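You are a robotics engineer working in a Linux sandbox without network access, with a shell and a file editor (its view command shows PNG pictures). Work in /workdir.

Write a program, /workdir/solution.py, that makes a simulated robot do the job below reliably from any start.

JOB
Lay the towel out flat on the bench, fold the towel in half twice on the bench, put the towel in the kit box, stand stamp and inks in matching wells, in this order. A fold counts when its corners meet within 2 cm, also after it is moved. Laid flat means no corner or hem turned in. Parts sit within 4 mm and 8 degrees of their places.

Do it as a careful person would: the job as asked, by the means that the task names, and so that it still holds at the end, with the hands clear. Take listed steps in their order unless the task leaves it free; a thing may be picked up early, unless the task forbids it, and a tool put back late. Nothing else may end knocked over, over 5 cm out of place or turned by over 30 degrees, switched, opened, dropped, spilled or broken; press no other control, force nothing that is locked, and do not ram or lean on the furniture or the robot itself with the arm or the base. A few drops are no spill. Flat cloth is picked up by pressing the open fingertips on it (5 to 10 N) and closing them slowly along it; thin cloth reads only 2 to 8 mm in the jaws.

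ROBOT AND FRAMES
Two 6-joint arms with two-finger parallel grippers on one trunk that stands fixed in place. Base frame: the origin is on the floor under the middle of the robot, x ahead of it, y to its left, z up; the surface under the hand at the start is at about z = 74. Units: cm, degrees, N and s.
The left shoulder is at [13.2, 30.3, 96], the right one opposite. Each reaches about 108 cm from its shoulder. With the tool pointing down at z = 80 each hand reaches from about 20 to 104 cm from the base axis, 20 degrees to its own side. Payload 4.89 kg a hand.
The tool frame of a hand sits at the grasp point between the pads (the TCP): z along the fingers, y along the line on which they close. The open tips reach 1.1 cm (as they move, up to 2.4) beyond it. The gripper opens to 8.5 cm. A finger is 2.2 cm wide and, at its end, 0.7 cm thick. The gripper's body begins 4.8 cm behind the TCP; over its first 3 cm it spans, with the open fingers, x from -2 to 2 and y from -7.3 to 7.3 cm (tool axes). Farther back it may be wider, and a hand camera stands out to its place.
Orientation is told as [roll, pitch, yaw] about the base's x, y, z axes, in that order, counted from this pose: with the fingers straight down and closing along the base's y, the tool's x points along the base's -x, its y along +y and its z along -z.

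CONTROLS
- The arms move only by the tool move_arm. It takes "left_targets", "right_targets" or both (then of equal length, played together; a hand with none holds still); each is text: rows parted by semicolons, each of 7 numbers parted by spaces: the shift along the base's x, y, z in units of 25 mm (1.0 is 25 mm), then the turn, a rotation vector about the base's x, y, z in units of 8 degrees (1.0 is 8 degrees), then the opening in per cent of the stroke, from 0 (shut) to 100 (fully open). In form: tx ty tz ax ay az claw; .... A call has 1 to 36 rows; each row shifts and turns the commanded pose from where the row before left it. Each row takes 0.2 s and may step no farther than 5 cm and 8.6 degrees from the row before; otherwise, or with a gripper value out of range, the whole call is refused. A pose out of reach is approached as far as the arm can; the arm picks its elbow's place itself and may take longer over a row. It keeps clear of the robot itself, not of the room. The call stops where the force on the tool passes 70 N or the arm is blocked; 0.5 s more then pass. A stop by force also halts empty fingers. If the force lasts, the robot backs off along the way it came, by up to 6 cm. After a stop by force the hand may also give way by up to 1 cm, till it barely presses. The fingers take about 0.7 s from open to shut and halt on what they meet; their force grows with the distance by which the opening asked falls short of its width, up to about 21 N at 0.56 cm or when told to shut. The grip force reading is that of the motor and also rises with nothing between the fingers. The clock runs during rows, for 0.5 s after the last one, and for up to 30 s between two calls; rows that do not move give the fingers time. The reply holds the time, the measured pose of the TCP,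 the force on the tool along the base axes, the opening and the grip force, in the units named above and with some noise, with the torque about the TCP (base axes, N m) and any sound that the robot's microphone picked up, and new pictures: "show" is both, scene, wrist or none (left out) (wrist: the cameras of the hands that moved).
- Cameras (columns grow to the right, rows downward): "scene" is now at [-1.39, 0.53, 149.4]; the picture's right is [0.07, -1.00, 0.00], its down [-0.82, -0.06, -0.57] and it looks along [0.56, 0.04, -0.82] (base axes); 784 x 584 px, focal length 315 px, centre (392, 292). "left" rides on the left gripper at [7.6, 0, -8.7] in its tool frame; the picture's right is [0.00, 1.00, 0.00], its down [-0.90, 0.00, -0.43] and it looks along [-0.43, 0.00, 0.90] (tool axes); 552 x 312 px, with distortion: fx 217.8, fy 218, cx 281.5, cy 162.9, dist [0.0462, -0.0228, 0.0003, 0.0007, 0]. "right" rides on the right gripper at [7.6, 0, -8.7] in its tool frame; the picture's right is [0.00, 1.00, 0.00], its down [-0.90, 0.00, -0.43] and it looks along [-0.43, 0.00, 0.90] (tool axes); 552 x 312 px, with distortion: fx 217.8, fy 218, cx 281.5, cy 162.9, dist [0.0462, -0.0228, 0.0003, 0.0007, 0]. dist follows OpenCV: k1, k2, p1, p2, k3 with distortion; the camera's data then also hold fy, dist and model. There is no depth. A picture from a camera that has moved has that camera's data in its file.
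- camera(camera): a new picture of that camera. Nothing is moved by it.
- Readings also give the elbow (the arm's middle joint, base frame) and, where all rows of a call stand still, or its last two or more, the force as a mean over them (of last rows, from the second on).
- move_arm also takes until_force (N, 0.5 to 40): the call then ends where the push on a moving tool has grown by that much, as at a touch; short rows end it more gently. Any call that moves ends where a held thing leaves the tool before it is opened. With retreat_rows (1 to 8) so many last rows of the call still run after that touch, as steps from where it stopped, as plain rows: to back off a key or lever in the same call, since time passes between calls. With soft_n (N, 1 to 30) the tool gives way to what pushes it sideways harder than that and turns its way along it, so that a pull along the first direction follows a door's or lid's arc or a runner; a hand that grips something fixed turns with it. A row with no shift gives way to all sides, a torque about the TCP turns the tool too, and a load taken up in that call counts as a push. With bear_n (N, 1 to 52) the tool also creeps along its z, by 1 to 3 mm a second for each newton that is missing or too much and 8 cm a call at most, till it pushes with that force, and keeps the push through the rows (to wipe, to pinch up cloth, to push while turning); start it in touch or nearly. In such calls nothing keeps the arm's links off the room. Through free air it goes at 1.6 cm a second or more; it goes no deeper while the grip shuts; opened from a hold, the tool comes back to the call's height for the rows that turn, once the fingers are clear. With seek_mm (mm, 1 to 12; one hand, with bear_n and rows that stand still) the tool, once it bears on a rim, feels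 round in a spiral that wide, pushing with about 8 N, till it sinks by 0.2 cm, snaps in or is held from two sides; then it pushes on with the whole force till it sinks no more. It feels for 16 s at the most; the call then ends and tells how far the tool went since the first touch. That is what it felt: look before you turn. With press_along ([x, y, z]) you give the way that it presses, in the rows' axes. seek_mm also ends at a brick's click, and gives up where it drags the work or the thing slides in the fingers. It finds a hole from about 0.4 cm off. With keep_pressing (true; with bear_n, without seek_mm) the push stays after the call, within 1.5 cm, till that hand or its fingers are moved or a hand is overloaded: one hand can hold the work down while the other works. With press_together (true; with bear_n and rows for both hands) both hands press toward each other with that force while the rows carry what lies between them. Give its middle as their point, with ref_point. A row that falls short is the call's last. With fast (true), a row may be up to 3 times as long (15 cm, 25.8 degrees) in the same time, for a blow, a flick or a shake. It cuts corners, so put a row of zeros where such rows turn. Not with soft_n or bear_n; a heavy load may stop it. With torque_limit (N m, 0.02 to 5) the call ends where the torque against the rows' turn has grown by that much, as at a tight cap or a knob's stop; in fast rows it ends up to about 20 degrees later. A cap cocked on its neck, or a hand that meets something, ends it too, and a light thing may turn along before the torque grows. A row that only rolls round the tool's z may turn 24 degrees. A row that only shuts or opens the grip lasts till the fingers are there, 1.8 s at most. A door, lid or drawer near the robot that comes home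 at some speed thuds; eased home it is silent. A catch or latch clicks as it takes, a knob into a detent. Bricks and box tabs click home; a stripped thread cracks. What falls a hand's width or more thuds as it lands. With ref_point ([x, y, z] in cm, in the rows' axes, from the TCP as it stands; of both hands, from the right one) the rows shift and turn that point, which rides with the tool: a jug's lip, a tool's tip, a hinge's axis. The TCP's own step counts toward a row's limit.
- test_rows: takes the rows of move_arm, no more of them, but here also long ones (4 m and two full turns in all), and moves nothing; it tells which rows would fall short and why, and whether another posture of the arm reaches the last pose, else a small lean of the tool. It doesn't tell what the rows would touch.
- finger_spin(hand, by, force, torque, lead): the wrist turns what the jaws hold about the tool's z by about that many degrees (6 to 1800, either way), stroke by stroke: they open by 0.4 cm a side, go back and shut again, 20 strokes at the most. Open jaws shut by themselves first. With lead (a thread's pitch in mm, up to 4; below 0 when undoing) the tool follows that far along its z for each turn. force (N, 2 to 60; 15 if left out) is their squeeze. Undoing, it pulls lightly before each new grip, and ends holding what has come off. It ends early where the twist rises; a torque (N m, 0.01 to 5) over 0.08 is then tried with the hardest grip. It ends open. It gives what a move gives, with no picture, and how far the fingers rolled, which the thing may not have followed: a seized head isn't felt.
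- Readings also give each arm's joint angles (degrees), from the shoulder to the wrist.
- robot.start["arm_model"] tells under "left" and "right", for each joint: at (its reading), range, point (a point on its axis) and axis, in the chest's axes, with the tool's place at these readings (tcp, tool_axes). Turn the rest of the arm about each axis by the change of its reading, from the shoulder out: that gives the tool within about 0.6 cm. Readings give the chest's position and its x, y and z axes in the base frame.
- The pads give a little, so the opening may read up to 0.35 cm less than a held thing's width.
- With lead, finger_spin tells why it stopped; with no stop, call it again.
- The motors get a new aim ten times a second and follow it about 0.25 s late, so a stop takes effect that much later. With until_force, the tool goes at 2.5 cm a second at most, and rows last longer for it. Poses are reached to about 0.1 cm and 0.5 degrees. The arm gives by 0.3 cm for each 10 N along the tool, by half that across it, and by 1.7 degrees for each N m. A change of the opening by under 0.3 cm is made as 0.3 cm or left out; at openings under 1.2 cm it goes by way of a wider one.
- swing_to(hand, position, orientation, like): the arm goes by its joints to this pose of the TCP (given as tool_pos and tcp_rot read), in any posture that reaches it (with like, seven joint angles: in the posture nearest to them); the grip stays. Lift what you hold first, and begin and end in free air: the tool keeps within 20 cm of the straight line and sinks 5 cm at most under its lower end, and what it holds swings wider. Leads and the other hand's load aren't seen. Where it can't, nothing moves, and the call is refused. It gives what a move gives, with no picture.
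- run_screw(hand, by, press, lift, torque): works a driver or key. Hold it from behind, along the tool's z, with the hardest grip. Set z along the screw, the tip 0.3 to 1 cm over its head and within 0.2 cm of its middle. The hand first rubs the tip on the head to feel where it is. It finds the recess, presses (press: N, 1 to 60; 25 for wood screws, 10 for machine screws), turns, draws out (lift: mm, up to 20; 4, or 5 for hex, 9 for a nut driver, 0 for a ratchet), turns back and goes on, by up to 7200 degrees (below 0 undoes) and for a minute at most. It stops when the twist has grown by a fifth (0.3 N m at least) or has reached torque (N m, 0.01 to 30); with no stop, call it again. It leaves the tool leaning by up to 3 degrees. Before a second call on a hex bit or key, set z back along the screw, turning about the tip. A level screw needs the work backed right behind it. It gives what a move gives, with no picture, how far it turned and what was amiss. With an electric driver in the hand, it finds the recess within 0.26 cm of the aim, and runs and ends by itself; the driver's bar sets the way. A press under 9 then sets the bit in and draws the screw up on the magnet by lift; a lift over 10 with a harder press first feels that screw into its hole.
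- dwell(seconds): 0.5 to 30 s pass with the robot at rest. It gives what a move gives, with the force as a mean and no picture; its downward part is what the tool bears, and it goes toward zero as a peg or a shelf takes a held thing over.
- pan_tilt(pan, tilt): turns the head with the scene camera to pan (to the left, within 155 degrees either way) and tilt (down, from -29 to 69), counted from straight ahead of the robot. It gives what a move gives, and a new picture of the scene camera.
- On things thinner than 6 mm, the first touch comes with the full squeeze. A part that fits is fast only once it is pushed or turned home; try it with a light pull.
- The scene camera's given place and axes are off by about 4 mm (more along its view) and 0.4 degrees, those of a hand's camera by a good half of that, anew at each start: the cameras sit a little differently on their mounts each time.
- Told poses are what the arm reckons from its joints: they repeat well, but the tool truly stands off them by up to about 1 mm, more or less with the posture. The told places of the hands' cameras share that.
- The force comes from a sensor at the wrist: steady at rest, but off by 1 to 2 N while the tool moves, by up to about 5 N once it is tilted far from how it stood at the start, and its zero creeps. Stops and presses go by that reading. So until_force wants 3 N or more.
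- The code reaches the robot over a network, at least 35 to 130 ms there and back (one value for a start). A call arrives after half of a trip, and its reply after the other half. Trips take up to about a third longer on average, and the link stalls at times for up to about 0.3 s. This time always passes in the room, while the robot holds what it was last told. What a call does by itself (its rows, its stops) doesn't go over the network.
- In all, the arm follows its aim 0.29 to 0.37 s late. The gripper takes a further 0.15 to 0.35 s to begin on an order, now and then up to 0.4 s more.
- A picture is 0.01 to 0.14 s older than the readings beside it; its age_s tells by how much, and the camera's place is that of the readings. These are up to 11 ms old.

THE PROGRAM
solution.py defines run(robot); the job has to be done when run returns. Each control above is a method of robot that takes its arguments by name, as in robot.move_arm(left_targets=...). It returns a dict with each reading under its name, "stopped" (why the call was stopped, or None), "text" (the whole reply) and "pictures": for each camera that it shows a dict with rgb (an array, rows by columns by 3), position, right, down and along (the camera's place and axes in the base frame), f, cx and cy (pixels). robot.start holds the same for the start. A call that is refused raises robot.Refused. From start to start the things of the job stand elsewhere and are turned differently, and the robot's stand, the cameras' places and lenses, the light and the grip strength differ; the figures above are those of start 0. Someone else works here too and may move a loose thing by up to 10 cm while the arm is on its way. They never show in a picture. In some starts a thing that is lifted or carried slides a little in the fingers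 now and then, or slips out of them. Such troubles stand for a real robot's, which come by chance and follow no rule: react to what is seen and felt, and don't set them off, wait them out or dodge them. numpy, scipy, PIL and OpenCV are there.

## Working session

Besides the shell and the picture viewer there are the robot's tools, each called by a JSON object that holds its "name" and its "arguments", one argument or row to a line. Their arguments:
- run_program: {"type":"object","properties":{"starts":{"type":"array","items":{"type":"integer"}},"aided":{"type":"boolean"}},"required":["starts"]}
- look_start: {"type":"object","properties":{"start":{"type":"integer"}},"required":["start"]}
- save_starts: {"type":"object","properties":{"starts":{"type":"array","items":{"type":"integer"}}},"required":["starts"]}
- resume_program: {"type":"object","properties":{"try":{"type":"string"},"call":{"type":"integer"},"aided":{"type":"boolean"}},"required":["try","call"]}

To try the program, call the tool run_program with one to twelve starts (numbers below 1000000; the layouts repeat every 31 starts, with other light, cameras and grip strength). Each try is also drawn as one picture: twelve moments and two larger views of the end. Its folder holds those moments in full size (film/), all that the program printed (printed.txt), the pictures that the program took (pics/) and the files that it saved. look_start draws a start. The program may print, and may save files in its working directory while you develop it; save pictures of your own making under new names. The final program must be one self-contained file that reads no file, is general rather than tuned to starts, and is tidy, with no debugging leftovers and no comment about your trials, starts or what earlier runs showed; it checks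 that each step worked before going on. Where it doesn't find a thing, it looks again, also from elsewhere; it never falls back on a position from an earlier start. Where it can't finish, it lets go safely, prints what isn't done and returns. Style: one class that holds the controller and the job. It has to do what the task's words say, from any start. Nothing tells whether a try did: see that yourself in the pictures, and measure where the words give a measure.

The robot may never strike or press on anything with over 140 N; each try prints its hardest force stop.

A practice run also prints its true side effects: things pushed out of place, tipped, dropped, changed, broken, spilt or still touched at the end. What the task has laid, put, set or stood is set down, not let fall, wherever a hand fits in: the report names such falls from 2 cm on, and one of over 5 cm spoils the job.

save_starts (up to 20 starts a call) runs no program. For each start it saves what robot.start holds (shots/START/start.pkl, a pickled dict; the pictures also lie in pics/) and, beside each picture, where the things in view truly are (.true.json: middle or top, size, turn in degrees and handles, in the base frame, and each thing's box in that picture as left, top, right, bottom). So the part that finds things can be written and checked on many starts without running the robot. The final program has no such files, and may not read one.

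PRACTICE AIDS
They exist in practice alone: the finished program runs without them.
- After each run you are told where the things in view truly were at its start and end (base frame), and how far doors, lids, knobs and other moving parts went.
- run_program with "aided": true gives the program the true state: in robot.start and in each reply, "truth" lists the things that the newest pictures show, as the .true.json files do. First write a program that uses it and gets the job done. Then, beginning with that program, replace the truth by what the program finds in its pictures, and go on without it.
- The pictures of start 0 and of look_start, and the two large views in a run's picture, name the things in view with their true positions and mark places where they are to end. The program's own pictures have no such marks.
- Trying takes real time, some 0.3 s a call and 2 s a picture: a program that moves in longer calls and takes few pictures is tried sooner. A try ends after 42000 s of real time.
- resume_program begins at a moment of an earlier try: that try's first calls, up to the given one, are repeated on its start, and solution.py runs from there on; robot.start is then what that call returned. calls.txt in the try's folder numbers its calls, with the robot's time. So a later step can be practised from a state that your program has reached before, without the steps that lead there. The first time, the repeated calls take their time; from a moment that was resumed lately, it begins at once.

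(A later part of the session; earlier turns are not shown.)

{"name": "run_program", "arguments": {
  "starts": [1,2,5,8,11,16,17,22],
  "aided": true
}}

```text
start 1: the program ran to its end; ended at 780 s after 406 calls; force stops 0; side effects: none; picture: runs/031_start1/film.png
truly, at the start (base frame, cm): towel middle [75.6, 25.4, 76.8], its own corners [[71.7, 38.5, 74.1], [82.8, 27.7, 74.1], [62.9, 14.8, 74.1], [74.1, 34.4, 78.4]], 15% lying open; bench top [82.3, -29.5, 74.0], turned -90.0 degrees; kit box top [58.8, -21.2, 74.5], turned -90.0 degrees; dot stamp middle [59.9, -47.3, 77.6], turned -177.0 degrees; red ink pot middle [66.5, -47.0, 76.9], turned -87.0 degrees; yellow ink pot middle [53.4, -47.7, 76.9], turned -87.0 degrees; green ink pot middle [46.8, -48.0, 76.9], turned -87.0 degrees; blue ink pot middle [73.1, -46.6, 76.9], turned -87.0 degrees; ink tray middle [59.9, -47.3, 74.5], turned -87.0 degrees; kit box middle [58.8, -24.5, 75.8], turned -90.0 degrees
truly, at the end (base frame, cm): towel middle [58.6, -21.5, 75.0], its own corners [[68.3, -12.7, 74.9], [70.9, -13.2, 75.6], [71.4, -12.5, 74.6], [66.6, -12.0, 75.4]], 28% lying open; bench top [82.3, -29.5, 74.0], turned -90.0 degrees; kit box top [58.4, -22.1, 74.5], turned -88.0 degrees; dot stamp middle [59.9, -47.3, 77.6], turned -177.0 degrees; red ink pot middle [66.5, -47.0, 76.9], turned -87.0 degrees; yellow ink pot middle [53.4, -47.7, 76.9], turned -87.0 degrees; green ink pot middle [46.8, -48.0, 76.9], turned -87.0 degrees; blue ink pot middle [73.1, -46.6, 76.9], turned -87.0 degrees; kit box middle [58.5, -25.4, 75.8], turned -88.0 degrees
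EXC ine 1118, in lay_flat
    raise RuntimeError("the towel would not lie flat")
RuntimeError: the towel would not lie flat

start 2: the program ran to its end; ended at 1212 s after 512 calls; force stops 0; side effects: none; picture: runs/031_start2/film.png
truly, at the start (base frame, cm): towel middle [64.0, 68.7, 76.2], its own corners [[56.5, 79.6, 74.1], [69.2, 70.8, 74.1], [53.1, 56.8, 74.2], [65.1, 79.3, 74.1]], 17% lying open; bench top [67.3, 10.5, 74.0], turned -90.0 degrees; kit box top [43.8, 18.8, 74.5], turned -90.0 degrees; dot stamp middle [47.8, -6.9, 77.6], turned 179.0 degrees; red ink pot middle [54.1, -6.0, 76.9], turned 98.0 degrees; yellow ink pot middle [41.2, -6.8, 76.9], turned -91.0 degrees; green ink pot middle [34.6, -6.7, 76.9], turned -91.0 degrees; blue ink pot middle [61.0, -7.2, 76.9], turned -91.0 degrees; ink tray middle [47.8, -6.9, 74.5], turned -91.0 degrees; kit box middle [43.8, 15.5, 75.8], turned -90.0 degrees
truly, at the end (base frame, cm): towel middle [44.8, 19.0, 75.2], its own corners [[54.0, 14.4, 75.1], [56.1, 11.3, 74.6], [55.8, 11.3, 75.7], [56.9, 16.7, 77.0]], 25% lying open; bench top [67.3, 10.5, 74.0], turned -90.0 degrees; kit box top [43.8, 18.8, 74.5], turned -90.0 degrees; dot stamp middle [47.8, -6.9, 77.6], turned 179.0 degrees; red ink pot middle [54.1, -6.0, 76.9], turned 98.0 degrees; yellow ink pot middle [41.2, -6.8, 76.9], turned -91.0 degrees; green ink pot middle [34.6, -6.7, 76.9], turned -91.0 degrees; blue ink pot middle [61.0, -7.2, 76.9], turned -91.0 degrees; kit box middle [43.8, 15.5, 75.8], turned -90.0 degrees; yellow t-shirt middle [62.0, -47.5, 76.2], its own corners (two of the hem, then the upper outer ends) [[56.9, -49.8, 74.3], [62.4, -46.9, 74.2], [65.2, -53.7, 74.1], [57.6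, -36.0, 74.1]], the middle of its top edge [66.5, -44.0, 74.2], 22% lying open; ink tray middle [47.8, -6.9, 74.5], turned -91.0 degrees

start 5: the program ran to its end; ended at 1908 s after 811 calls; force stops 0; side effects: none; picture: runs/031_start5/film.png
truly, at the start (base frame, cm): towel middle [82.5, 28.4, 76.5], its own corners [[81.6, 41.9, 74.1], [87.7, 27.5, 74.1], [71.2, 27.6, 74.1], [88.0, 37.8, 74.1]], 20% lying open; bench top [97.3, -34.5, 74.0], turned -90.0 degrees; kit box top [73.8, -26.2, 74.5], turned -90.0 degrees; dot stamp middle [73.4, -54.0, 77.6], turned 179.0 degrees; red ink pot middle [78.7, -53.9, 76.9], turned -12.0 degrees; yellow ink pot middle [66.8, -53.9, 76.9], turned -91.0 degrees; green ink pot middle [60.2, -53.7, 76.9], turned -91.0 degrees; blue ink pot middle [86.6, -54.3, 76.9], turned -91.0 degrees; kit box middle [73.8, -29.5, 75.8], turned -90.0 degrees; ink tray middle [73.4, -54.0, 74.5], turned -91.0 degrees
truly, at the end (base frame, cm): towel middle [82.3, 18.3, 75.5], its own corners [[73.1, -1.2, 74.5], [88.2, 27.7, 74.9], [98.9, 40.6, 75.5], [77.4, 9.0, 74.7]], 35% lying open; bench top [97.3, -34.5, 74.0], turned -90.0 degrees; kit box top [73.7, -26.4, 74.5], turned -90.0 degrees; dot stamp middle [73.4, -54.0, 77.6], turned 179.0 degrees; red ink pot middle [78.7, -53.9, 76.9], turned -12.0 degrees; yellow ink pot middle [66.8, -53.9, 76.9], turned -91.0 degrees; green ink pot middle [60.2, -53.7, 76.9], turned -91.0 degrees; blue ink pot middle [86.6, -54.3, 76.9], turned -91.0 degrees; kit box middle [73.7, -29.7, 75.8], turned -90.0 degrees; ink tray middle [73.4, -54.0, 74.5], turned -91.0 degrees
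EXC ine 1118, in lay_flat
    raise RuntimeError("the towel would not lie flat")
RuntimeError: the towel would not lie flat

start 8: the program ran to its end; ended at 802 s after 416 calls; force stops 0; side effects: none; picture: runs/031_start8/film.png
truly, at the start (base frame, cm): towel middle [55.6, 36.4, 76.4], its own corners [[50.2, 48.7, 74.1], [60.9, 37.1, 74.1], [44.8, 27.1, 74.1], [58.8, 45.9, 74.1]], 18% lying open; bench top [67.3, -24.5, 74.0], turned -90.0 degrees; kit box top [43.8, -16.2, 74.5], turned -90.0 degrees; dot stamp middle [48.0, -42.9, 77.6], turned -170.0 degrees; red ink pot middle [54.5, -41.7, 76.9], turned -80.0 degrees; yellow ink pot middle [42.3, -42.9, 76.9], turned -169.0 degrees; green ink pot middle [35.0, -45.2, 76.9], turned -80.0 degrees; blue ink pot middle [61.0, -40.5, 76.9], turned -80.0 degrees; ink tray middle [48.0, -42.9, 74.5], turned -80.0 degrees; kit box middle [43.8, -19.5, 75.8], turned -90.0 degrees
truly, at the end (base frame, cm): towel middle [45.5, -16.9, 75.0], its own corners [[56.0, -25.6, 74.7], [57.5, -24.1, 75.6], [57.2, -25.4, 75.7], [54.0, -26.4, 75.7]], 27% lying open; bench top [67.3, -24.5, 74.0], turned -90.0 degrees; kit box top [43.8, -16.2, 74.5], turned -90.0 degrees; dot stamp middle [48.0, -42.9, 77.6], turned -170.0 degrees; red ink pot middle [54.5, -41.7, 76.9], turned -80.0 degrees; yellow ink pot middle [42.3, -42.9, 76.9], turned -169.0 degrees; green ink pot middle [35.0, -45.2, 76.9], turned -80.0 degrees; blue ink pot middle [61.0, -40.5, 76.9], turned -80.0 degrees; star stamp middle [82.8, -29.5, 180.1], turned -90.0 degrees; kit box middle [43.8, -19.5, 75.8], turned -90.0 degrees
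EXC ine 1118, in lay_flat
    raise RuntimeError("the towel would not lie flat")
RuntimeError: the towel would not lie flat

start 11: the program ran to its end; ended at 1145 s after 492 calls; force stops 0; side effects: none; picture: runs/031_start11/film.png
truly, at the start (base frame, cm): towel middle [51.0, 49.5, 76.4], its own corners [[47.1, 62.4, 74.2], [57.1, 50.6, 74.1], [39.1, 42.3, 74.1], [48.7, 59.0, 77.1]], 17% lying open; bench top [62.3, -9.5, 74.0], turned -90.0 degrees; kit box top [38.8, -1.2, 74.5], turned -90.0 degrees; dot stamp middle [43.6, -28.6, 77.6], turned 178.0 degrees; red ink pot middle [50.6, -30.0, 76.9], turned -94.0 degrees; yellow ink pot middle [37.0, -28.3, 76.9], turned -92.0 degrees; green ink pot middle [30.4, -28.1, 76.9], turned -92.0 degrees; blue ink pot middle [56.8, -29.2, 76.9], turned -92.0 degrees; ink tray middle [43.6, -28.6, 74.5], turned -92.0 degrees; kit box middle [38.8, -4.5, 75.8], turned -90.0 degrees
truly, at the end (base frame, cm): towel middle [66.1, 20.6, 75.4], its own corners [[56.4, 31.0, 74.1], [62.9, 21.0, 74.5], [60.5, 25.5, 74.3], [56.8, 31.0, 74.6]], 23% lying open; bench top [62.3, -9.5, 74.0], turned -90.0 degrees; kit box top [38.8, -1.2, 74.5], turned -90.0 degrees; dot stamp middle [43.6, -28.6, 77.6], turned 178.0 degrees; red ink pot middle [50.6, -30.0, 76.9], turned -94.0 degrees; yellow ink pot middle [37.0, -28.3, 76.9], turned -92.0 degrees; green ink pot middle [30.4, -28.1, 76.9], turned -92.0 degrees; blue ink pot middle [56.8, -29.2, 76.9], turned -92.0 degrees; kit box middle [38.8, -4.5, 75.8], turned -90.0 degrees; ink tray middle [43.6, -28.6, 74.5], turned -92.0 degrees

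start 16: the program ran to its end; ended at 1023 s after 458 calls; force stops 0; side effects: none; picture: runs/031_start16/film.png
truly, at the start (base frame, cm): towel middle [68.4, 85.1, 77.0], its own corners [[62.0, 96.3, 74.1], [74.4, 87.3, 74.1], [59.4, 74.8, 74.1], [69.8, 95.5, 79.1]], 14% lying open; bench top [72.3, 20.5, 74.0], turned -90.0 degrees; kit box top [48.8, 28.8, 74.5], turned -90.0 degrees; dot stamp middle [53.6, 0.7, 77.6], turned 176.0 degrees; red ink pot middle [60.2, 0.2, 76.9], turned -94.0 degrees; yellow ink pot middle [47.0, 1.2, 76.9], turned -94.0 degrees; green ink pot middle [40.4, 1.6, 76.9], turned -94.0 degrees; blue ink pot middle [66.8, -0.2, 76.9], turned -94.0 degrees; ink tray middle [53.6, 0.7, 74.5], turned -94.0 degrees; kit box middle [48.8, 25.5, 75.8], turned -90.0 degrees
truly, at the end (base frame, cm): towel middle [79.6, 2.1, 74.3], its own corners [[72.6, 25.8, 74.4], [71.0, -20.2, 74.8], [78.0, -20.5, 75.0], [77.5, 23.5, 76.9]], 48% lying open; bench top [72.3, 20.5, 74.0], turned -90.0 degrees; dot stamp middle [53.6, 0.7, 77.6], turned 176.0 degrees; red ink pot middle [60.2, 0.2, 76.9], turned -94.0 degrees; yellow ink pot middle [47.0, 1.2, 76.9], turned -94.0 degrees; green ink pot middle [40.4, 1.6, 76.9], turned -94.0 degrees; blue ink pot middle [66.8, -0.2, 76.9], turned -94.0 degrees; yellow t-shirt middle [67.0, -37.5, 76.2], its own corners (two of the hem, then the upper outer ends) [[61.9, -39.8, 74.3], [67.4, -36.9, 74.2], [70.2, -43.7, 74.1], [62.6, -26.0, 74.1]], the middle of its top edge [71.5, -34.0, 74.2], 22% lying open; ink tray middle [53.6, 0.7, 74.5], turned -94.0 degrees

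start 17: the program ran to its end; ended at 1491 s after 632 calls; force stops 0; side effects: none; picture: runs/031_start17/film.png
truly, at the start (base frame, cm): towel middle [94.3, 36.6, 76.5], its own corners [[89.0, 48.9, 74.2], [100.1, 38.1, 74.1], [84.3, 32.8, 74.1], [95.1, 47.9, 77.5]], 19% lying open; bench top [102.3, -19.5, 74.0], turned -90.0 degrees; kit box top [78.8, -11.2, 74.5], turned -90.0 degrees; dot stamp middle [82.3, -36.9, 77.6], turned 173.0 degrees; red ink pot middle [88.9, -37.7, 76.9], turned -97.0 degrees; yellow ink pot middle [75.8, -36.0, 76.9], turned -97.0 degrees; green ink pot middle [69.3, -35.2, 76.9], turned -97.0 degrees; blue ink pot middle [95.2, -37.4, 76.9], turned -163.0 degrees; ink tray middle [82.3, -36.9, 74.5], turned -97.0 degrees; kit box middle [78.8, -14.5, 75.8], turned -90.0 degrees
truly, at the end (base frame, cm): towel middle [76.0, 33.1, 74.8], its own corners [[65.5, 10.3, 74.1], [90.0, 44.9, 74.1], [68.4, 48.0, 74.1], [87.4, 20.0, 74.1]], 49% lying open; bench top [102.3, -19.5, 74.0], turned -90.0 degrees; kit box top [78.8, -11.2, 74.5], turned -90.0 degrees; red ink pot middle [88.9, -37.7, 76.9], turned -97.0 degrees; blue ink pot middle [95.2, -37.4, 76.9], turned -163.0 degrees; kit box middle [78.8, -14.5, 75.8], turned -90.0 degrees
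EXC ine 1118, in lay_flat
    raise RuntimeError("the towel would not lie flat")
RuntimeError: the towel would not lie flat

start 22: the program ran to its end; ended at 1090 s after 465 calls; force stops 0; side effects: none; picture: runs/031_start22/film.png
truly, at the start (base frame, cm): towel middle [74.1, 66.5, 76.9], its own corners [[65.5, 76.5, 74.1], [79.3, 69.9, 74.2], [66.8, 53.8, 74.1], [70.6, 76.8, 79.0]], 16% lying open; bench top [77.3, 10.5, 74.0], turned -90.0 degrees; kit box top [53.8, 18.8, 74.5], turned -90.0 degrees; dot stamp middle [54.7, -8.7, 77.6], turned 175.0 degrees; red ink pot middle [61.3, -9.2, 76.9], turned -95.0 degrees; yellow ink pot middle [48.2, -8.1, 76.9], turned -95.0 degrees; green ink pot middle [41.6, -7.6, 76.9], turned -95.0 degrees; blue ink pot middle [66.9, -8.7, 76.9], turned -12.0 degrees; ink tray middle [54.7, -8.7, 74.5], turned -95.0 degrees; kit box middle [53.8, 15.5, 75.8], turned -90.0 degrees
truly, at the end (base frame, cm): towel middle [81.1, -3.9, 74.3], its own corners [[72.6, 19.2, 75.2], [73.4, -27.4, 75.4], [72.9, -27.4, 74.6], [73.7, 19.6, 74.6]], 49% lying open; bench top [77.3, 10.5, 74.0], turned -90.0 degrees; kit box top [52.8, 18.9, 74.5], turned -88.0 degrees; dot stamp middle [54.7, -8.7, 77.6], turned 175.0 degrees; red ink pot middle [61.3, -9.2, 76.9], turned -95.0 degrees; yellow ink pot middle [48.2, -8.1, 76.9], turned -95.0 degrees; green ink pot middle [41.6, -7.6, 76.9], turned -95.0 degrees; blue ink pot middle [66.9, -8.7, 76.9], turned -12.0 degrees; kit box middle [52.9, 15.6, 75.8], turned -88.0 degrees; ink tray middle [54.7, -8.7, 74.5], turned -95.0 degrees
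```

```bash
cd /workdir; python3 dev/gs.py 031 | sed -E 's/@[0-9]+//g'
```

```text
031_start1 
  FLAT 138 308 w0.19,0.19 f1.rel 1.4/2.4 f1.out 0.9/1.5 f1.aside 0.9/1.5 f2.see 0.9/1.5 w0.72 f2.rel 2.4 f2.aside 2.6 bx.see 2.6 bx.see 2.8 w0.3 bx.rel 4.9 bx.see 4.9 BOXED 224 529 RuntimeError: the towel would not lie flat
031_start2 
  FLAT 77 169 w0.28,0.12 ERR 89 stopped in row 6 (right hand): the held thing left th 
  FLAT 232 544 w0.2,0.16 f1.rel 3.6/1.4 f1.out 3.0/1.1 f1.aside 3.0/1.1 f2.see 3.0/1.1 w0.24 f2.see 3.8/1.1 w0.28 f2.see 3.2/1.1 w0.36 ERR 300 the end of the folded towel could not be pinched 
  FLAT 403 950 w0.24,0.2 f1.rel 1.9/2.8 f1.out 1.1/1.3 f1.aside 1.2/1.4 f2.see 1.2/1.4 w0.4 f2.see 1.1/1.3 w0.36 f2.see 1.1/1.4 w0.76 f2.rel 5.8 f2.aside 5.8 bx.see 5.8 bx.see 6.0 w0.24 bx.rel 6.0 bx.see 6.0 BOXED 512 1212
031_start5 
  FLAT 82 187 w0.15,0.2 f1.rel 1.2/3.0 f1.out 1.2/2.2 f1.aside 1.3/8.4 f2.see 1.5/2.6 ERR 116 the towel's corners don't meet RuntimeError: the towel would not lie flat
031_start8 
  FLAT 119 269 w0.17,0.17 f1.rel 2.3/1.6 f1.out 1.2/1.3 f1.aside 1.3/1.3 f2.see 1.3/1.3 w0.61 f2.rel 2.8 f2.aside 2.7 bx.see 2.7 bx.see 2.7 w0.2 bx.see 2.9 w0.2 bx.see 3.0 w0.24 bx.rel 4.2 bx.see 4.2 ERR 231 the towel hangs over the wall of the box RuntimeError: the towel would not lie flat
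031_start11 
  FLAT 276 652 w0.27,0.19 f1.rel 2.2/2.0 f1.out 0.9/1.0 f1.aside 0.9/1.0 f2.see 0.9/1.0 w0.49 f2.see 0.7/1.0 w0.34 f2.see 0.8/1.0 ERR 334 the towel's corners don't meet 
  FLAT 427 994 w0.19,0.19 f1.rel 2.6/1.7 f1.out 1.8/0.8 f1.aside 0.6/0.6 f2.see 0.6/0.6 w0.72 f2.rel 11.9 f2.aside 11.9 bx.see 11.9 ERR 488 the towel's corners don't meet
031_start16 
  FLAT 296 669 w0.16,0.26 f1.rel 2.3/1.5 f1.out 2.5/1.3 f1.aside 2.5/1.3 f2.see 2.5/1.3 w0.38 f2.see 3.3/1.3 w0.38 f2.see 3.1/1.3 w0.35 ERR 358 the end of the folded towel could not be pinched 
  FLAT 392 884 w0.16,0.19 f1.rel 6.1/6.6 f1.out 6.1/6.8 f1.aside 5.9/6.9 f2.see 5.9/6.9 w0.29 f2.see 5.9/7.5 w0.29 f2.see 6.0/7.5 w0.38 ERR 454 the end of the folded towel could not be pinched
031_start17 RuntimeError: the towel would not lie flat
031_start22 
  FLAT 134 311 w0.28,0.2 f1.rel 2.1/1.1 f1.out 0.6/1.1 f1.aside 0.3/0.4 f2.see 0.3/0.4 w0.39 f2.see 0.3/0.5 w0.36 f2.see 0.3/0.3 ERR 190 the towel's corners don't meet 
  FLAT 395 927 w0.17,0.25 f1.rel 1.3/1.8 f1.out 1.3/1.0 f1.aside 1.2/0.9 f2.see 1.2/0.9 w0.28 f2.see 1.4/0.9 w0.28 f2.see 1.2/0.9 w0.28 ERR 461 the end of the folded towel could not be pinched
```

```bash
cd /workdir && ls && wc -l src/*.py && cat src/00_head.py src/10_arm.py
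```

```text
__pycache__
dev
pics
runs
shots
solution.py
src
start0
tmp
  112 src/00_head.py
  258 src/10_arm.py
  161 src/20_see.py
  190 src/30_survey.py
  167 src/40_towel_see.py
  372 src/50_towel_hold.py
  211 src/60_fold.py
  190 src/70_parts.py
 1661 total
"""Lay a towel flat, fold it twice, put it in the kit box, then seat the stamp and the inks.

Units are cm, degrees and N, in the base frame.  A hand's pose is six numbers: the point where
its shut fingertips meet, its yaw, and its lean (a level vector toward which the fingers point,
as long as the angle by which they leave the vertical).
"""
from itertools import combinations, permutations, product, takewhile
from types import SimpleNamespace

import cv2
import numpy as np
from scipy import ndimage
from scipy.optimize import least_squares
from scipy.spatial.transform import Rotation

HANDS = ("left", "right")
SIDE = {"left": 1.0, "right": -1.0}
OTHER = {"left": "right", "right": "left"}

BENCH_Z = 74.0
STROKE = 8.5                    # widest opening of the jaws
TIP = 2.4                       # from the TCP to the shut fingertips
WRIST_RANGE = 168.0
MAX_LEAN = 42.0                 # at the bench; with more, the forearm comes down on things
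ARM_GAP = 3.5                   # least room between the two arms
ROOM = (15.0, 135.0, -105.0, 115.0)     # x and y bounds of the bench map
WOOD = np.array([1.17, 1.0, 0.815])     # the bench's colour in a balanced picture
WOOD_WARMTH = 0.35

TOWEL_LONG, TOWEL_SHORT = 47.3, 34.4
TOWEL_DIAGONAL = float(np.hypot(TOWEL_LONG, TOWEL_SHORT))
PAD_LONG, PAD_SHORT = TOWEL_LONG / 2, TOWEL_SHORT / 2      # the towel, folded twice
LAYER = 0.175                   # thickness of the cloth
HOVER = 0.12                    # of a smoothing finger over the cloth, so as not to drag it
OUTLINE_STEP = 0.2
RIM = np.array([(a, b) for a in np.linspace(-0.5, 0.5, 11) for b in np.linspace(-0.5, 0.5, 9)
                if 0.5 in (abs(a), abs(b))])        # points round a unit square
BITES = (2.4, 4.2, 3.2, 5.4)    # how much of a corner a pinch takes in, try after try
FOLDING_ARC = ((0.14, 6.5), (0.42, 12.5), (0.6, 12.5), (0.92, 5.5), (0.95, 1.3), (1.0, 1.2))
FOLDING_BITES = (2.7, 3.2, 2.9, 3.8)

WELL_PITCH, STAMP_PITCH = 5.4, 5.8
WELL_Z = BENCH_Z + 2.3          # top of the insert that holds the wells
RING_RADIUS = 2.47
CAP_RADIUS = 1.8
POT_HEIGHT = 4.9
STAMP_SIDE, BLOCK_HEIGHT, STAMP_HEIGHT = 3.8, 2.7, 6.3
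KNOB_RADIUS = 1.28
TRAY_Z = BENCH_Z + 0.5          # floor of the tray, and of the box
BOX_HALF, BOX_DEPTH = 14.5, 3.1
BAY_HALVES = np.array([13.8, 10.5])     # of the box's compartment for the towel
INKS = ("red", "yellow", "green", "blue")
PART_HEIGHT = {"stamp": STAMP_HEIGHT, **dict.fromkeys(INKS, POT_HEIGHT)}
GRIP_HEIGHT = {"stamp": BLOCK_HEIGHT, **dict.fromkeys(INKS, 2.4)}    # fingertips above a part's foot


class KitJob:
    """Controls the two arms and carries out the job."""

    def __init__(self, robot):
        self.robot = robot
        self.state = dict(robot.start)
        self.opening = {hand: self.state[hand + "_grip_width"] for hand in HANDS}
        self.arms = {hand: self.measure_arm(robot.start["arm_model"][hand]) for hand in HANDS}
        self.mount_error = {"left": np.zeros(3), "right": np.zeros(3), "scene": np.zeros(3)}
        self.bench = None
        self.box = None
        self.parts = {}
        self.done = []
        self.site = None
        self.towel_near = None
        self.misses = []

    # ------------------------------------------------------------------ small geometry

    @staticmethod
    def unit(vector):
        vector = np.asarray(vector, float)
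        return vector / np.maximum(np.linalg.norm(vector, axis=-1, keepdims=True), 1e-9)

    @staticmethod
    def heading(vector):
        return float(np.degrees(np.arctan2(vector[1], vector[0])))

    @staticmethod
    def toward(degrees):
        return np.array([np.cos(np.radians(degrees)), np.sin(np.radians(degrees))])

    @staticmethod
    def leftward(vector):
        return np.array([-vector[1], vector[0]])

    @staticmethod
    def wrap(degrees, period=360.0):
        return (degrees + period / 2) % period - period / 2

    @staticmethod
    def gap(a, b):
        return float(np.linalg.norm(np.asarray(a)[:2] - np.asarray(b)[:2]))

    @staticmethod
    def at(point, z, yaw, lean=(0.0, 0.0)):
        return np.array([point[0], point[1], z, yaw, lean[0], lean[1]], float)

    @staticmethod
    def shifted(pose, by=(0.0, 0.0), z=None):
        pose = np.array(pose, float)
        pose[:2] += by
        if z is not None:
            pose[2] = z
        return pose

    # ------------------------------------------------------------------ arm model

    def measure_arm(self, model):
        """Link lengths and offsets of one arm, from the robot's own description."""
        points = np.array(model["point"]) + self.state["chest position"]
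        normal = np.array(model["axis"][1])
        base, shoulder, _, elbow, wrist, _, flange = points

        def in_plane(vector):
            return np.linalg.norm(vector - normal * (vector @ normal))

        tcp = np.array(model["tcp"]) + self.state["chest position"]
        knuckle = (flange - wrist) @ model["axis"][5]
        return SimpleNamespace(
            base=base, upper=in_plane(elbow - shoulder), fore=in_plane(wrist - elbow),
            offset=(points[5] - base) @ normal, knuckle=abs(knuckle),
            hand=abs((tcp - wrist) @ model["axis"][6]) + TIP)

    @staticmethod
    def turn_of(pose):
        lean = Rotation.from_rotvec([pose[5], -pose[4], 0.0], degrees=True)
        return lean * Rotation.from_euler("z", pose[3], degrees=True)

    def fingers_of(self, pose):
        angle = np.radians(np.hypot(pose[4], pose[5]))
        return np.append(np.sin(angle) * self.unit(pose[4:6]), -np.cos(angle))

    def pose(self, hand):
        """The hand's present pose, with its yaw counted the way that the wrist can turn."""
        turn = Rotation.from_euler("xyz", self.state[hand + "_tcp_rot"], degrees=True)
        fingers = turn.apply([0.0, 0.0, -1.0])
        lean = np.degrees(np.arccos(np.clip(-fingers[2], -1, 1))) * self.unit(fingers[:2])
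        tip = np.array(self.state[hand + "_tool_pos"]) + TIP * fingers
        pose = self.at(tip, tip[2], 0.0, lean)
        pose[3] = (self.turn_of(pose).inv() * turn).as_rotvec(degrees=True)[2]
        return self.unwound(hand, pose)

    def unwound(self, hand, pose):
        joints = self.posture(hand, pose)
        about = joints.bearing + joints.twist
        return self.at(pose, pose[2], about + self.wrap(pose[3] - about), pose[4:6])

    def posture(self, hand, pose):
        """Where the arm's joints are for a pose, and how much reach it has to spare."""
        arm = self.arms[hand]
        fingers = self.fingers_of(pose)
        knuckle = pose[:3] - arm.hand * fingers
        out = (knuckle - arm.base)[:2]
        skew = np.arcsin(np.clip(arm.offset / np.linalg.norm(out), -1, 1))
        bearing = self.heading(out) - np.degrees(skew)
        ahead = np.append(self.toward(bearing), 0.0)
        normal = np.append(self.toward(bearing + 90), 0.0)
        forward = self.unit(np.cross(fingers, normal))
        corner = knuckle - arm.knuckle * forward
        wrist = corner - arm.offset * normal
        span = np.linalg.norm(wrist - arm.base)
        cosine = (arm.upper ** 2 + span ** 2 - arm.fore ** 2) / (2 * arm.upper * span)
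        rise = np.arctan2(wrist[2] - arm.base[2], (wrist - arm.base) @ ahead)
        rise += np.arccos(np.clip(cosine, -1, 1))
        elbow = arm.base + arm.upper * (np.cos(rise) * ahead + [0.0, 0.0, np.sin(rise)])
        return SimpleNamespace(bearing=bearing, spare=arm.upper + arm.fore - span, elbow=elbow,
                               wrist=wrist, corner=corner, knuckle=knuckle,
                               inboard=arm.offset * normal,
                               cramped=span < 25 or (wrist - arm.base) @ ahead < 15,
                               twist=-self.heading(self.turn_of(pose).inv().apply(forward)))

    def reachable(self, hand, pose):
        return self.posture(hand, pose).spare >= 0.7

    def comfortable(self, hand, pose, spare=1.2):
        """Whether the arm takes a pose neither stretched nor folded up nor wound to its end."""
        joints = self.posture(hand, pose)
        return joints.spare >= spare and abs(joints.twist) < WRIST_RANGE and not joints.cramped

    def leaned(self, hand, pose, way=None):
        """The pose, leaning just as far as the arm needs (outward unless told), else drawn in."""
        if self.reachable(hand, pose):
            return pose
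        outward = self.unit(pose[:2] - self.arms[hand].base[:2])
        way = outward if way is None else way
        along, most = pose[4:6] @ way, np.clip(MAX_LEAN + pose[2] - BENCH_Z - 2, MAX_LEAN, 76)
        room = max(np.sqrt(max(along ** 2 + most ** 2 - pose[4:6] @ pose[4:6], 0)) - along, 0)

        def eased(amount):
            inward, lean = -max(amount - room, 0) * outward, min(amount, room) * way
            return pose + [*inward, 0, 0, *lean]

        low, high = 0.0, room + 30
        for _ in range(9):
            middle = (low + high) / 2
            low, high = (low, middle) if self.reachable(hand, eased(middle)) else (middle, high)
        return eased(high)

    def body(self, hand, pose, opening):
        """Spheres (x, y, z, radius) that cover the arm and its hand."""
        joints, base = self.posture(hand, pose), self.arms[hand].base
        turn = self.turn_of(pose)
        camera_side, closing, back = turn.apply([[-1, 0, 0], [0, 1, 0], [0, 0, 1]])
        tip, inboard = pose[:3], joints.inboard
        limbs = [(base + inboard, joints.elbow + inboard, 7.5),
                 (joints.elbow + inboard, joints.elbow, 7.5),
                 (joints.elbow, joints.wrist, 5.0),
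                 (joints.wrist - 0.1 * inboard, joints.corner, 5.0),
                 (1.2 * joints.corner - 0.2 * joints.knuckle, joints.knuckle, 4.7),
                 (joints.knuckle + 2 * back, tip + 11 * back, 4.7),
                 (tip + 11.5 * back - 2.5 * camera_side, tip + 12 * back + 8 * camera_side, 3.0)]
        for sign in (-1, 1):
            root = tip + 8 * back + sign * (2.5 + 0.3 * opening) * closing
            limbs.append((tip + back + sign * opening / 2 * closing, root, 2.2))
        spheres = []
        for start, end, radius in limbs:
            count = int(np.linalg.norm(end - start) / (0.6 * radius)) + 2
            spheres += [[*centre, radius] for centre in np.linspace(start, end, count)]
        return np.array(spheres)

    def headroom(self, pose, opening):
        """How far a hand, apart from its fingertips, stays above the bench and what is on it."""
        half = opening / 2
        outline = [(1.1, half + 1.3, 3.0), (2.0, half + 3.0, 5.0), (2.0, 6.4 + 0.22 * half, 8.5),
                   (4.3, 2.5, 11.0)]
        points = [(a * x, b * y, z) for x, y, z in outline for a in (-1, 1) for b in (-1, 1)]
        points += [(x, y, z) for x, z in ((-5.5, 10.0), (-9.8, 11.0)) for y in (-2.4, 2.4)]
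        points = pose[:3] + self.turn_of(pose).apply(points)
        floor = np.where(self.depth_in_box(points) > -1, TRAY_Z + BOX_DEPTH,
                         np.where(self.clearance(points) < 1, TRAY_Z + STAMP_HEIGHT, BENCH_Z))
        return float((points[:, 2] - floor).min())

    def room_between(self, poses, opening=4.0):
        """The clear distance between the two arms at these poses."""
        return self.apart(*(self.body(hand, poses[hand], opening) for hand in HANDS))

    @staticmethod
    def apart(first, second):
        distance = np.linalg.norm(first[:, None, :3] - second[None, :, :3], axis=2)
        return float((distance - first[:, None, 3] - second[None, :, 3]).min())

    def cheapest(self, options, opening):
        """Of each hand's options (a pose and a cost), the best that keep the arms apart, or None."""
        for choice in sorted(product(*options.values()), key=lambda both: sum(o.cost for o in both)):
            for hand, option in zip(options, choice):
                if not hasattr(option, "body"):
                    option.body = self.body(hand, option.pose, opening)
            if len(choice) == 1 or self.apart(choice[0].body, choice[1].body) > ARM_GAP:
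                return dict(zip(options, choice))
        return None

    # ------------------------------------------------------------------ motion

    def call(self, control, **arguments):
        reply = getattr(self.robot, control)(**arguments)
        self.state.update(reply)
        return reply

    def send(self, rows, **options):
        targets = {hand + "_targets": "; ".join(" ".join(f"{value:.4f}" for value in row)
                                                for row in own) for hand, own in rows.items()}
        return self.call("move_arm", **targets, **options)

    def rows_along(self, hand, poses):
        turns = Rotation.concatenate([self.turn_of(pose) for pose in poses])
        tcp = poses[:, :3] - TIP * turns.apply([0.0, 0.0, -1.0])
        steps = (turns[1:] * turns[:-1].inv()).as_rotvec(degrees=True)
        claw = np.full(len(steps), np.clip(100 * self.opening[hand] / STROKE, 0, 100))
        return np.column_stack([np.diff(tcp, axis=0) / 2.5, steps / 8, claw])

    def timed(self, paths, step, ease):
        """Turn waypoints into one pose a row, in step for both hands and smoothed over `ease`."""
        routes = {}
        for hand, waypoints in paths.items():
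            stops = [self.pose(hand)]
            stops += [self.unwound(hand, self.leaned(hand, pose)) for pose in waypoints]
            legs = [np.linspace(a, b, 13)[1:] for a, b in zip(stops, stops[1:])]
            routes[hand] = np.array(stops[:1] + [self.leaned(hand, p) for p in np.vstack(legs)])
        effort = 1e-6
        for hand, route in routes.items():
            rows = self.rows_along(hand, route)
            effort = np.maximum(effort, np.linalg.norm(rows[:, :3], axis=1) * 2.5 / step)
            effort = np.maximum(effort, np.linalg.norm(rows[:, 3:6], axis=1))
        clock = np.concatenate([[0.0], np.cumsum(effort)])
        ticks = np.linspace(0.0, clock[-1], int(np.ceil(clock[-1])) + 1)
        ticks = np.pad(ticks, ease - 1, mode="edge")
        window = np.ones(ease) / ease
        return {hand: np.column_stack([np.convolve(np.interp(ticks, clock, column), window, "valid")
                                       for column in route.T]) for hand, route in routes.items()}

    def move(self, paths, step=4.5, ease=2, opening=None, **options):
        """Lead each hand through its waypoints.  True if nothing stopped it and it got there."""
        if opening is not None:
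            self.opening.update({hand: opening for hand in paths})
        routes = self.timed(paths, step, ease)
        for first in range(0, len(next(iter(routes.values()))) - 1, 35):
            rows = {}
            for hand, route in routes.items():
                part = route[first + 1:first + 36]
                part = part + np.outer(np.linspace(1, 0, len(part) + 1)[1:],
                                       self.pose(hand) - route[first])
                rows[hand] = self.rows_along(hand, np.vstack([self.pose(hand), part, part[-1]]))
            try:
                if self.send(rows, **options)["stopped"]:
                    return False
            except self.robot.Refused:
                return False
        return all(np.linalg.norm(self.pose(hand)[:3] - route[-1, :3]) < 1.5
                   for hand, route in routes.items())

    def go(self, paths, **options):
        """A move that has to arrive."""
        if not self.move(paths, **options):
            raise RuntimeError(self.state["stopped"] or "a hand did not get to its place")

    def set_jaws(self, hands, opening):
        self.opening.update({hand: opening for hand in hands})
        self.send({hand: [[0, 0, 0, 0, 0, 0, 100 * opening / STROKE]] for hand in hands})

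    def width(self, hand):
        return self.state[hand + "_grip_width"]

    def risen(self, hand, z):
        """The hand's pose, upright and at least this high."""
        pose = self.pose(hand)
        return self.at(pose, max(pose[2], z), pose[3])

    def travel(self, goals, over=BENCH_Z + 12, **options):
        """Take empty hands to their goals, high enough to pass over all that is on the bench."""
        def paths():
            return {hand: [self.risen(hand, over), self.shifted(goal, z=max(goal[2], over)), goal]
                    for hand, goal in goals.items()}

        if len(goals) == 1:
            self.make_way(*paths().popitem())
        if not self.move(paths(), **options):
            if self.state["stopped"]:
                raise RuntimeError(self.state["stopped"])
            self.park(*(hand for hand in HANDS if hand not in self.holding()))
            self.go(paths(), **options)

    def make_way(self, hand, waypoints):
        """Park the idle arm if it stands in the way of the working one."""
        idle, stops = OTHER[hand], [self.pose(hand), *waypoints]
        poses = np.vstack([np.linspace(a, b, 5) for a, b in zip(stops, stops[1:])])
        room = min(self.room_between({hand: self.leaned(hand, pose), idle: self.pose(idle)}, STROKE)
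                   for pose in poses)
        if room < 6 and idle not in self.holding():
            self.park(idle)

    def parked(self, hand):
        aside = 14.0 if hand == "left" else 4.0
        return self.at(self.arms[hand].base[:2] + [42.0, aside], BENCH_Z + 26, 0.0)

    def park(self, *hands):
        self.go({hand: [self.risen(hand, BENCH_Z + 14), self.parked(hand)] for hand in hands})

    def workable(self, hand, pose, opening):
        """Whether a hand can take a pose over the bench while the other one is parked."""
        poses = {hand: pose, OTHER[hand]: self.parked(OTHER[hand])}
        return (self.comfortable(hand, pose, 0.7) and self.headroom(pose, opening) > 0.5
                and self.room_between(poses) > ARM_GAP)
```

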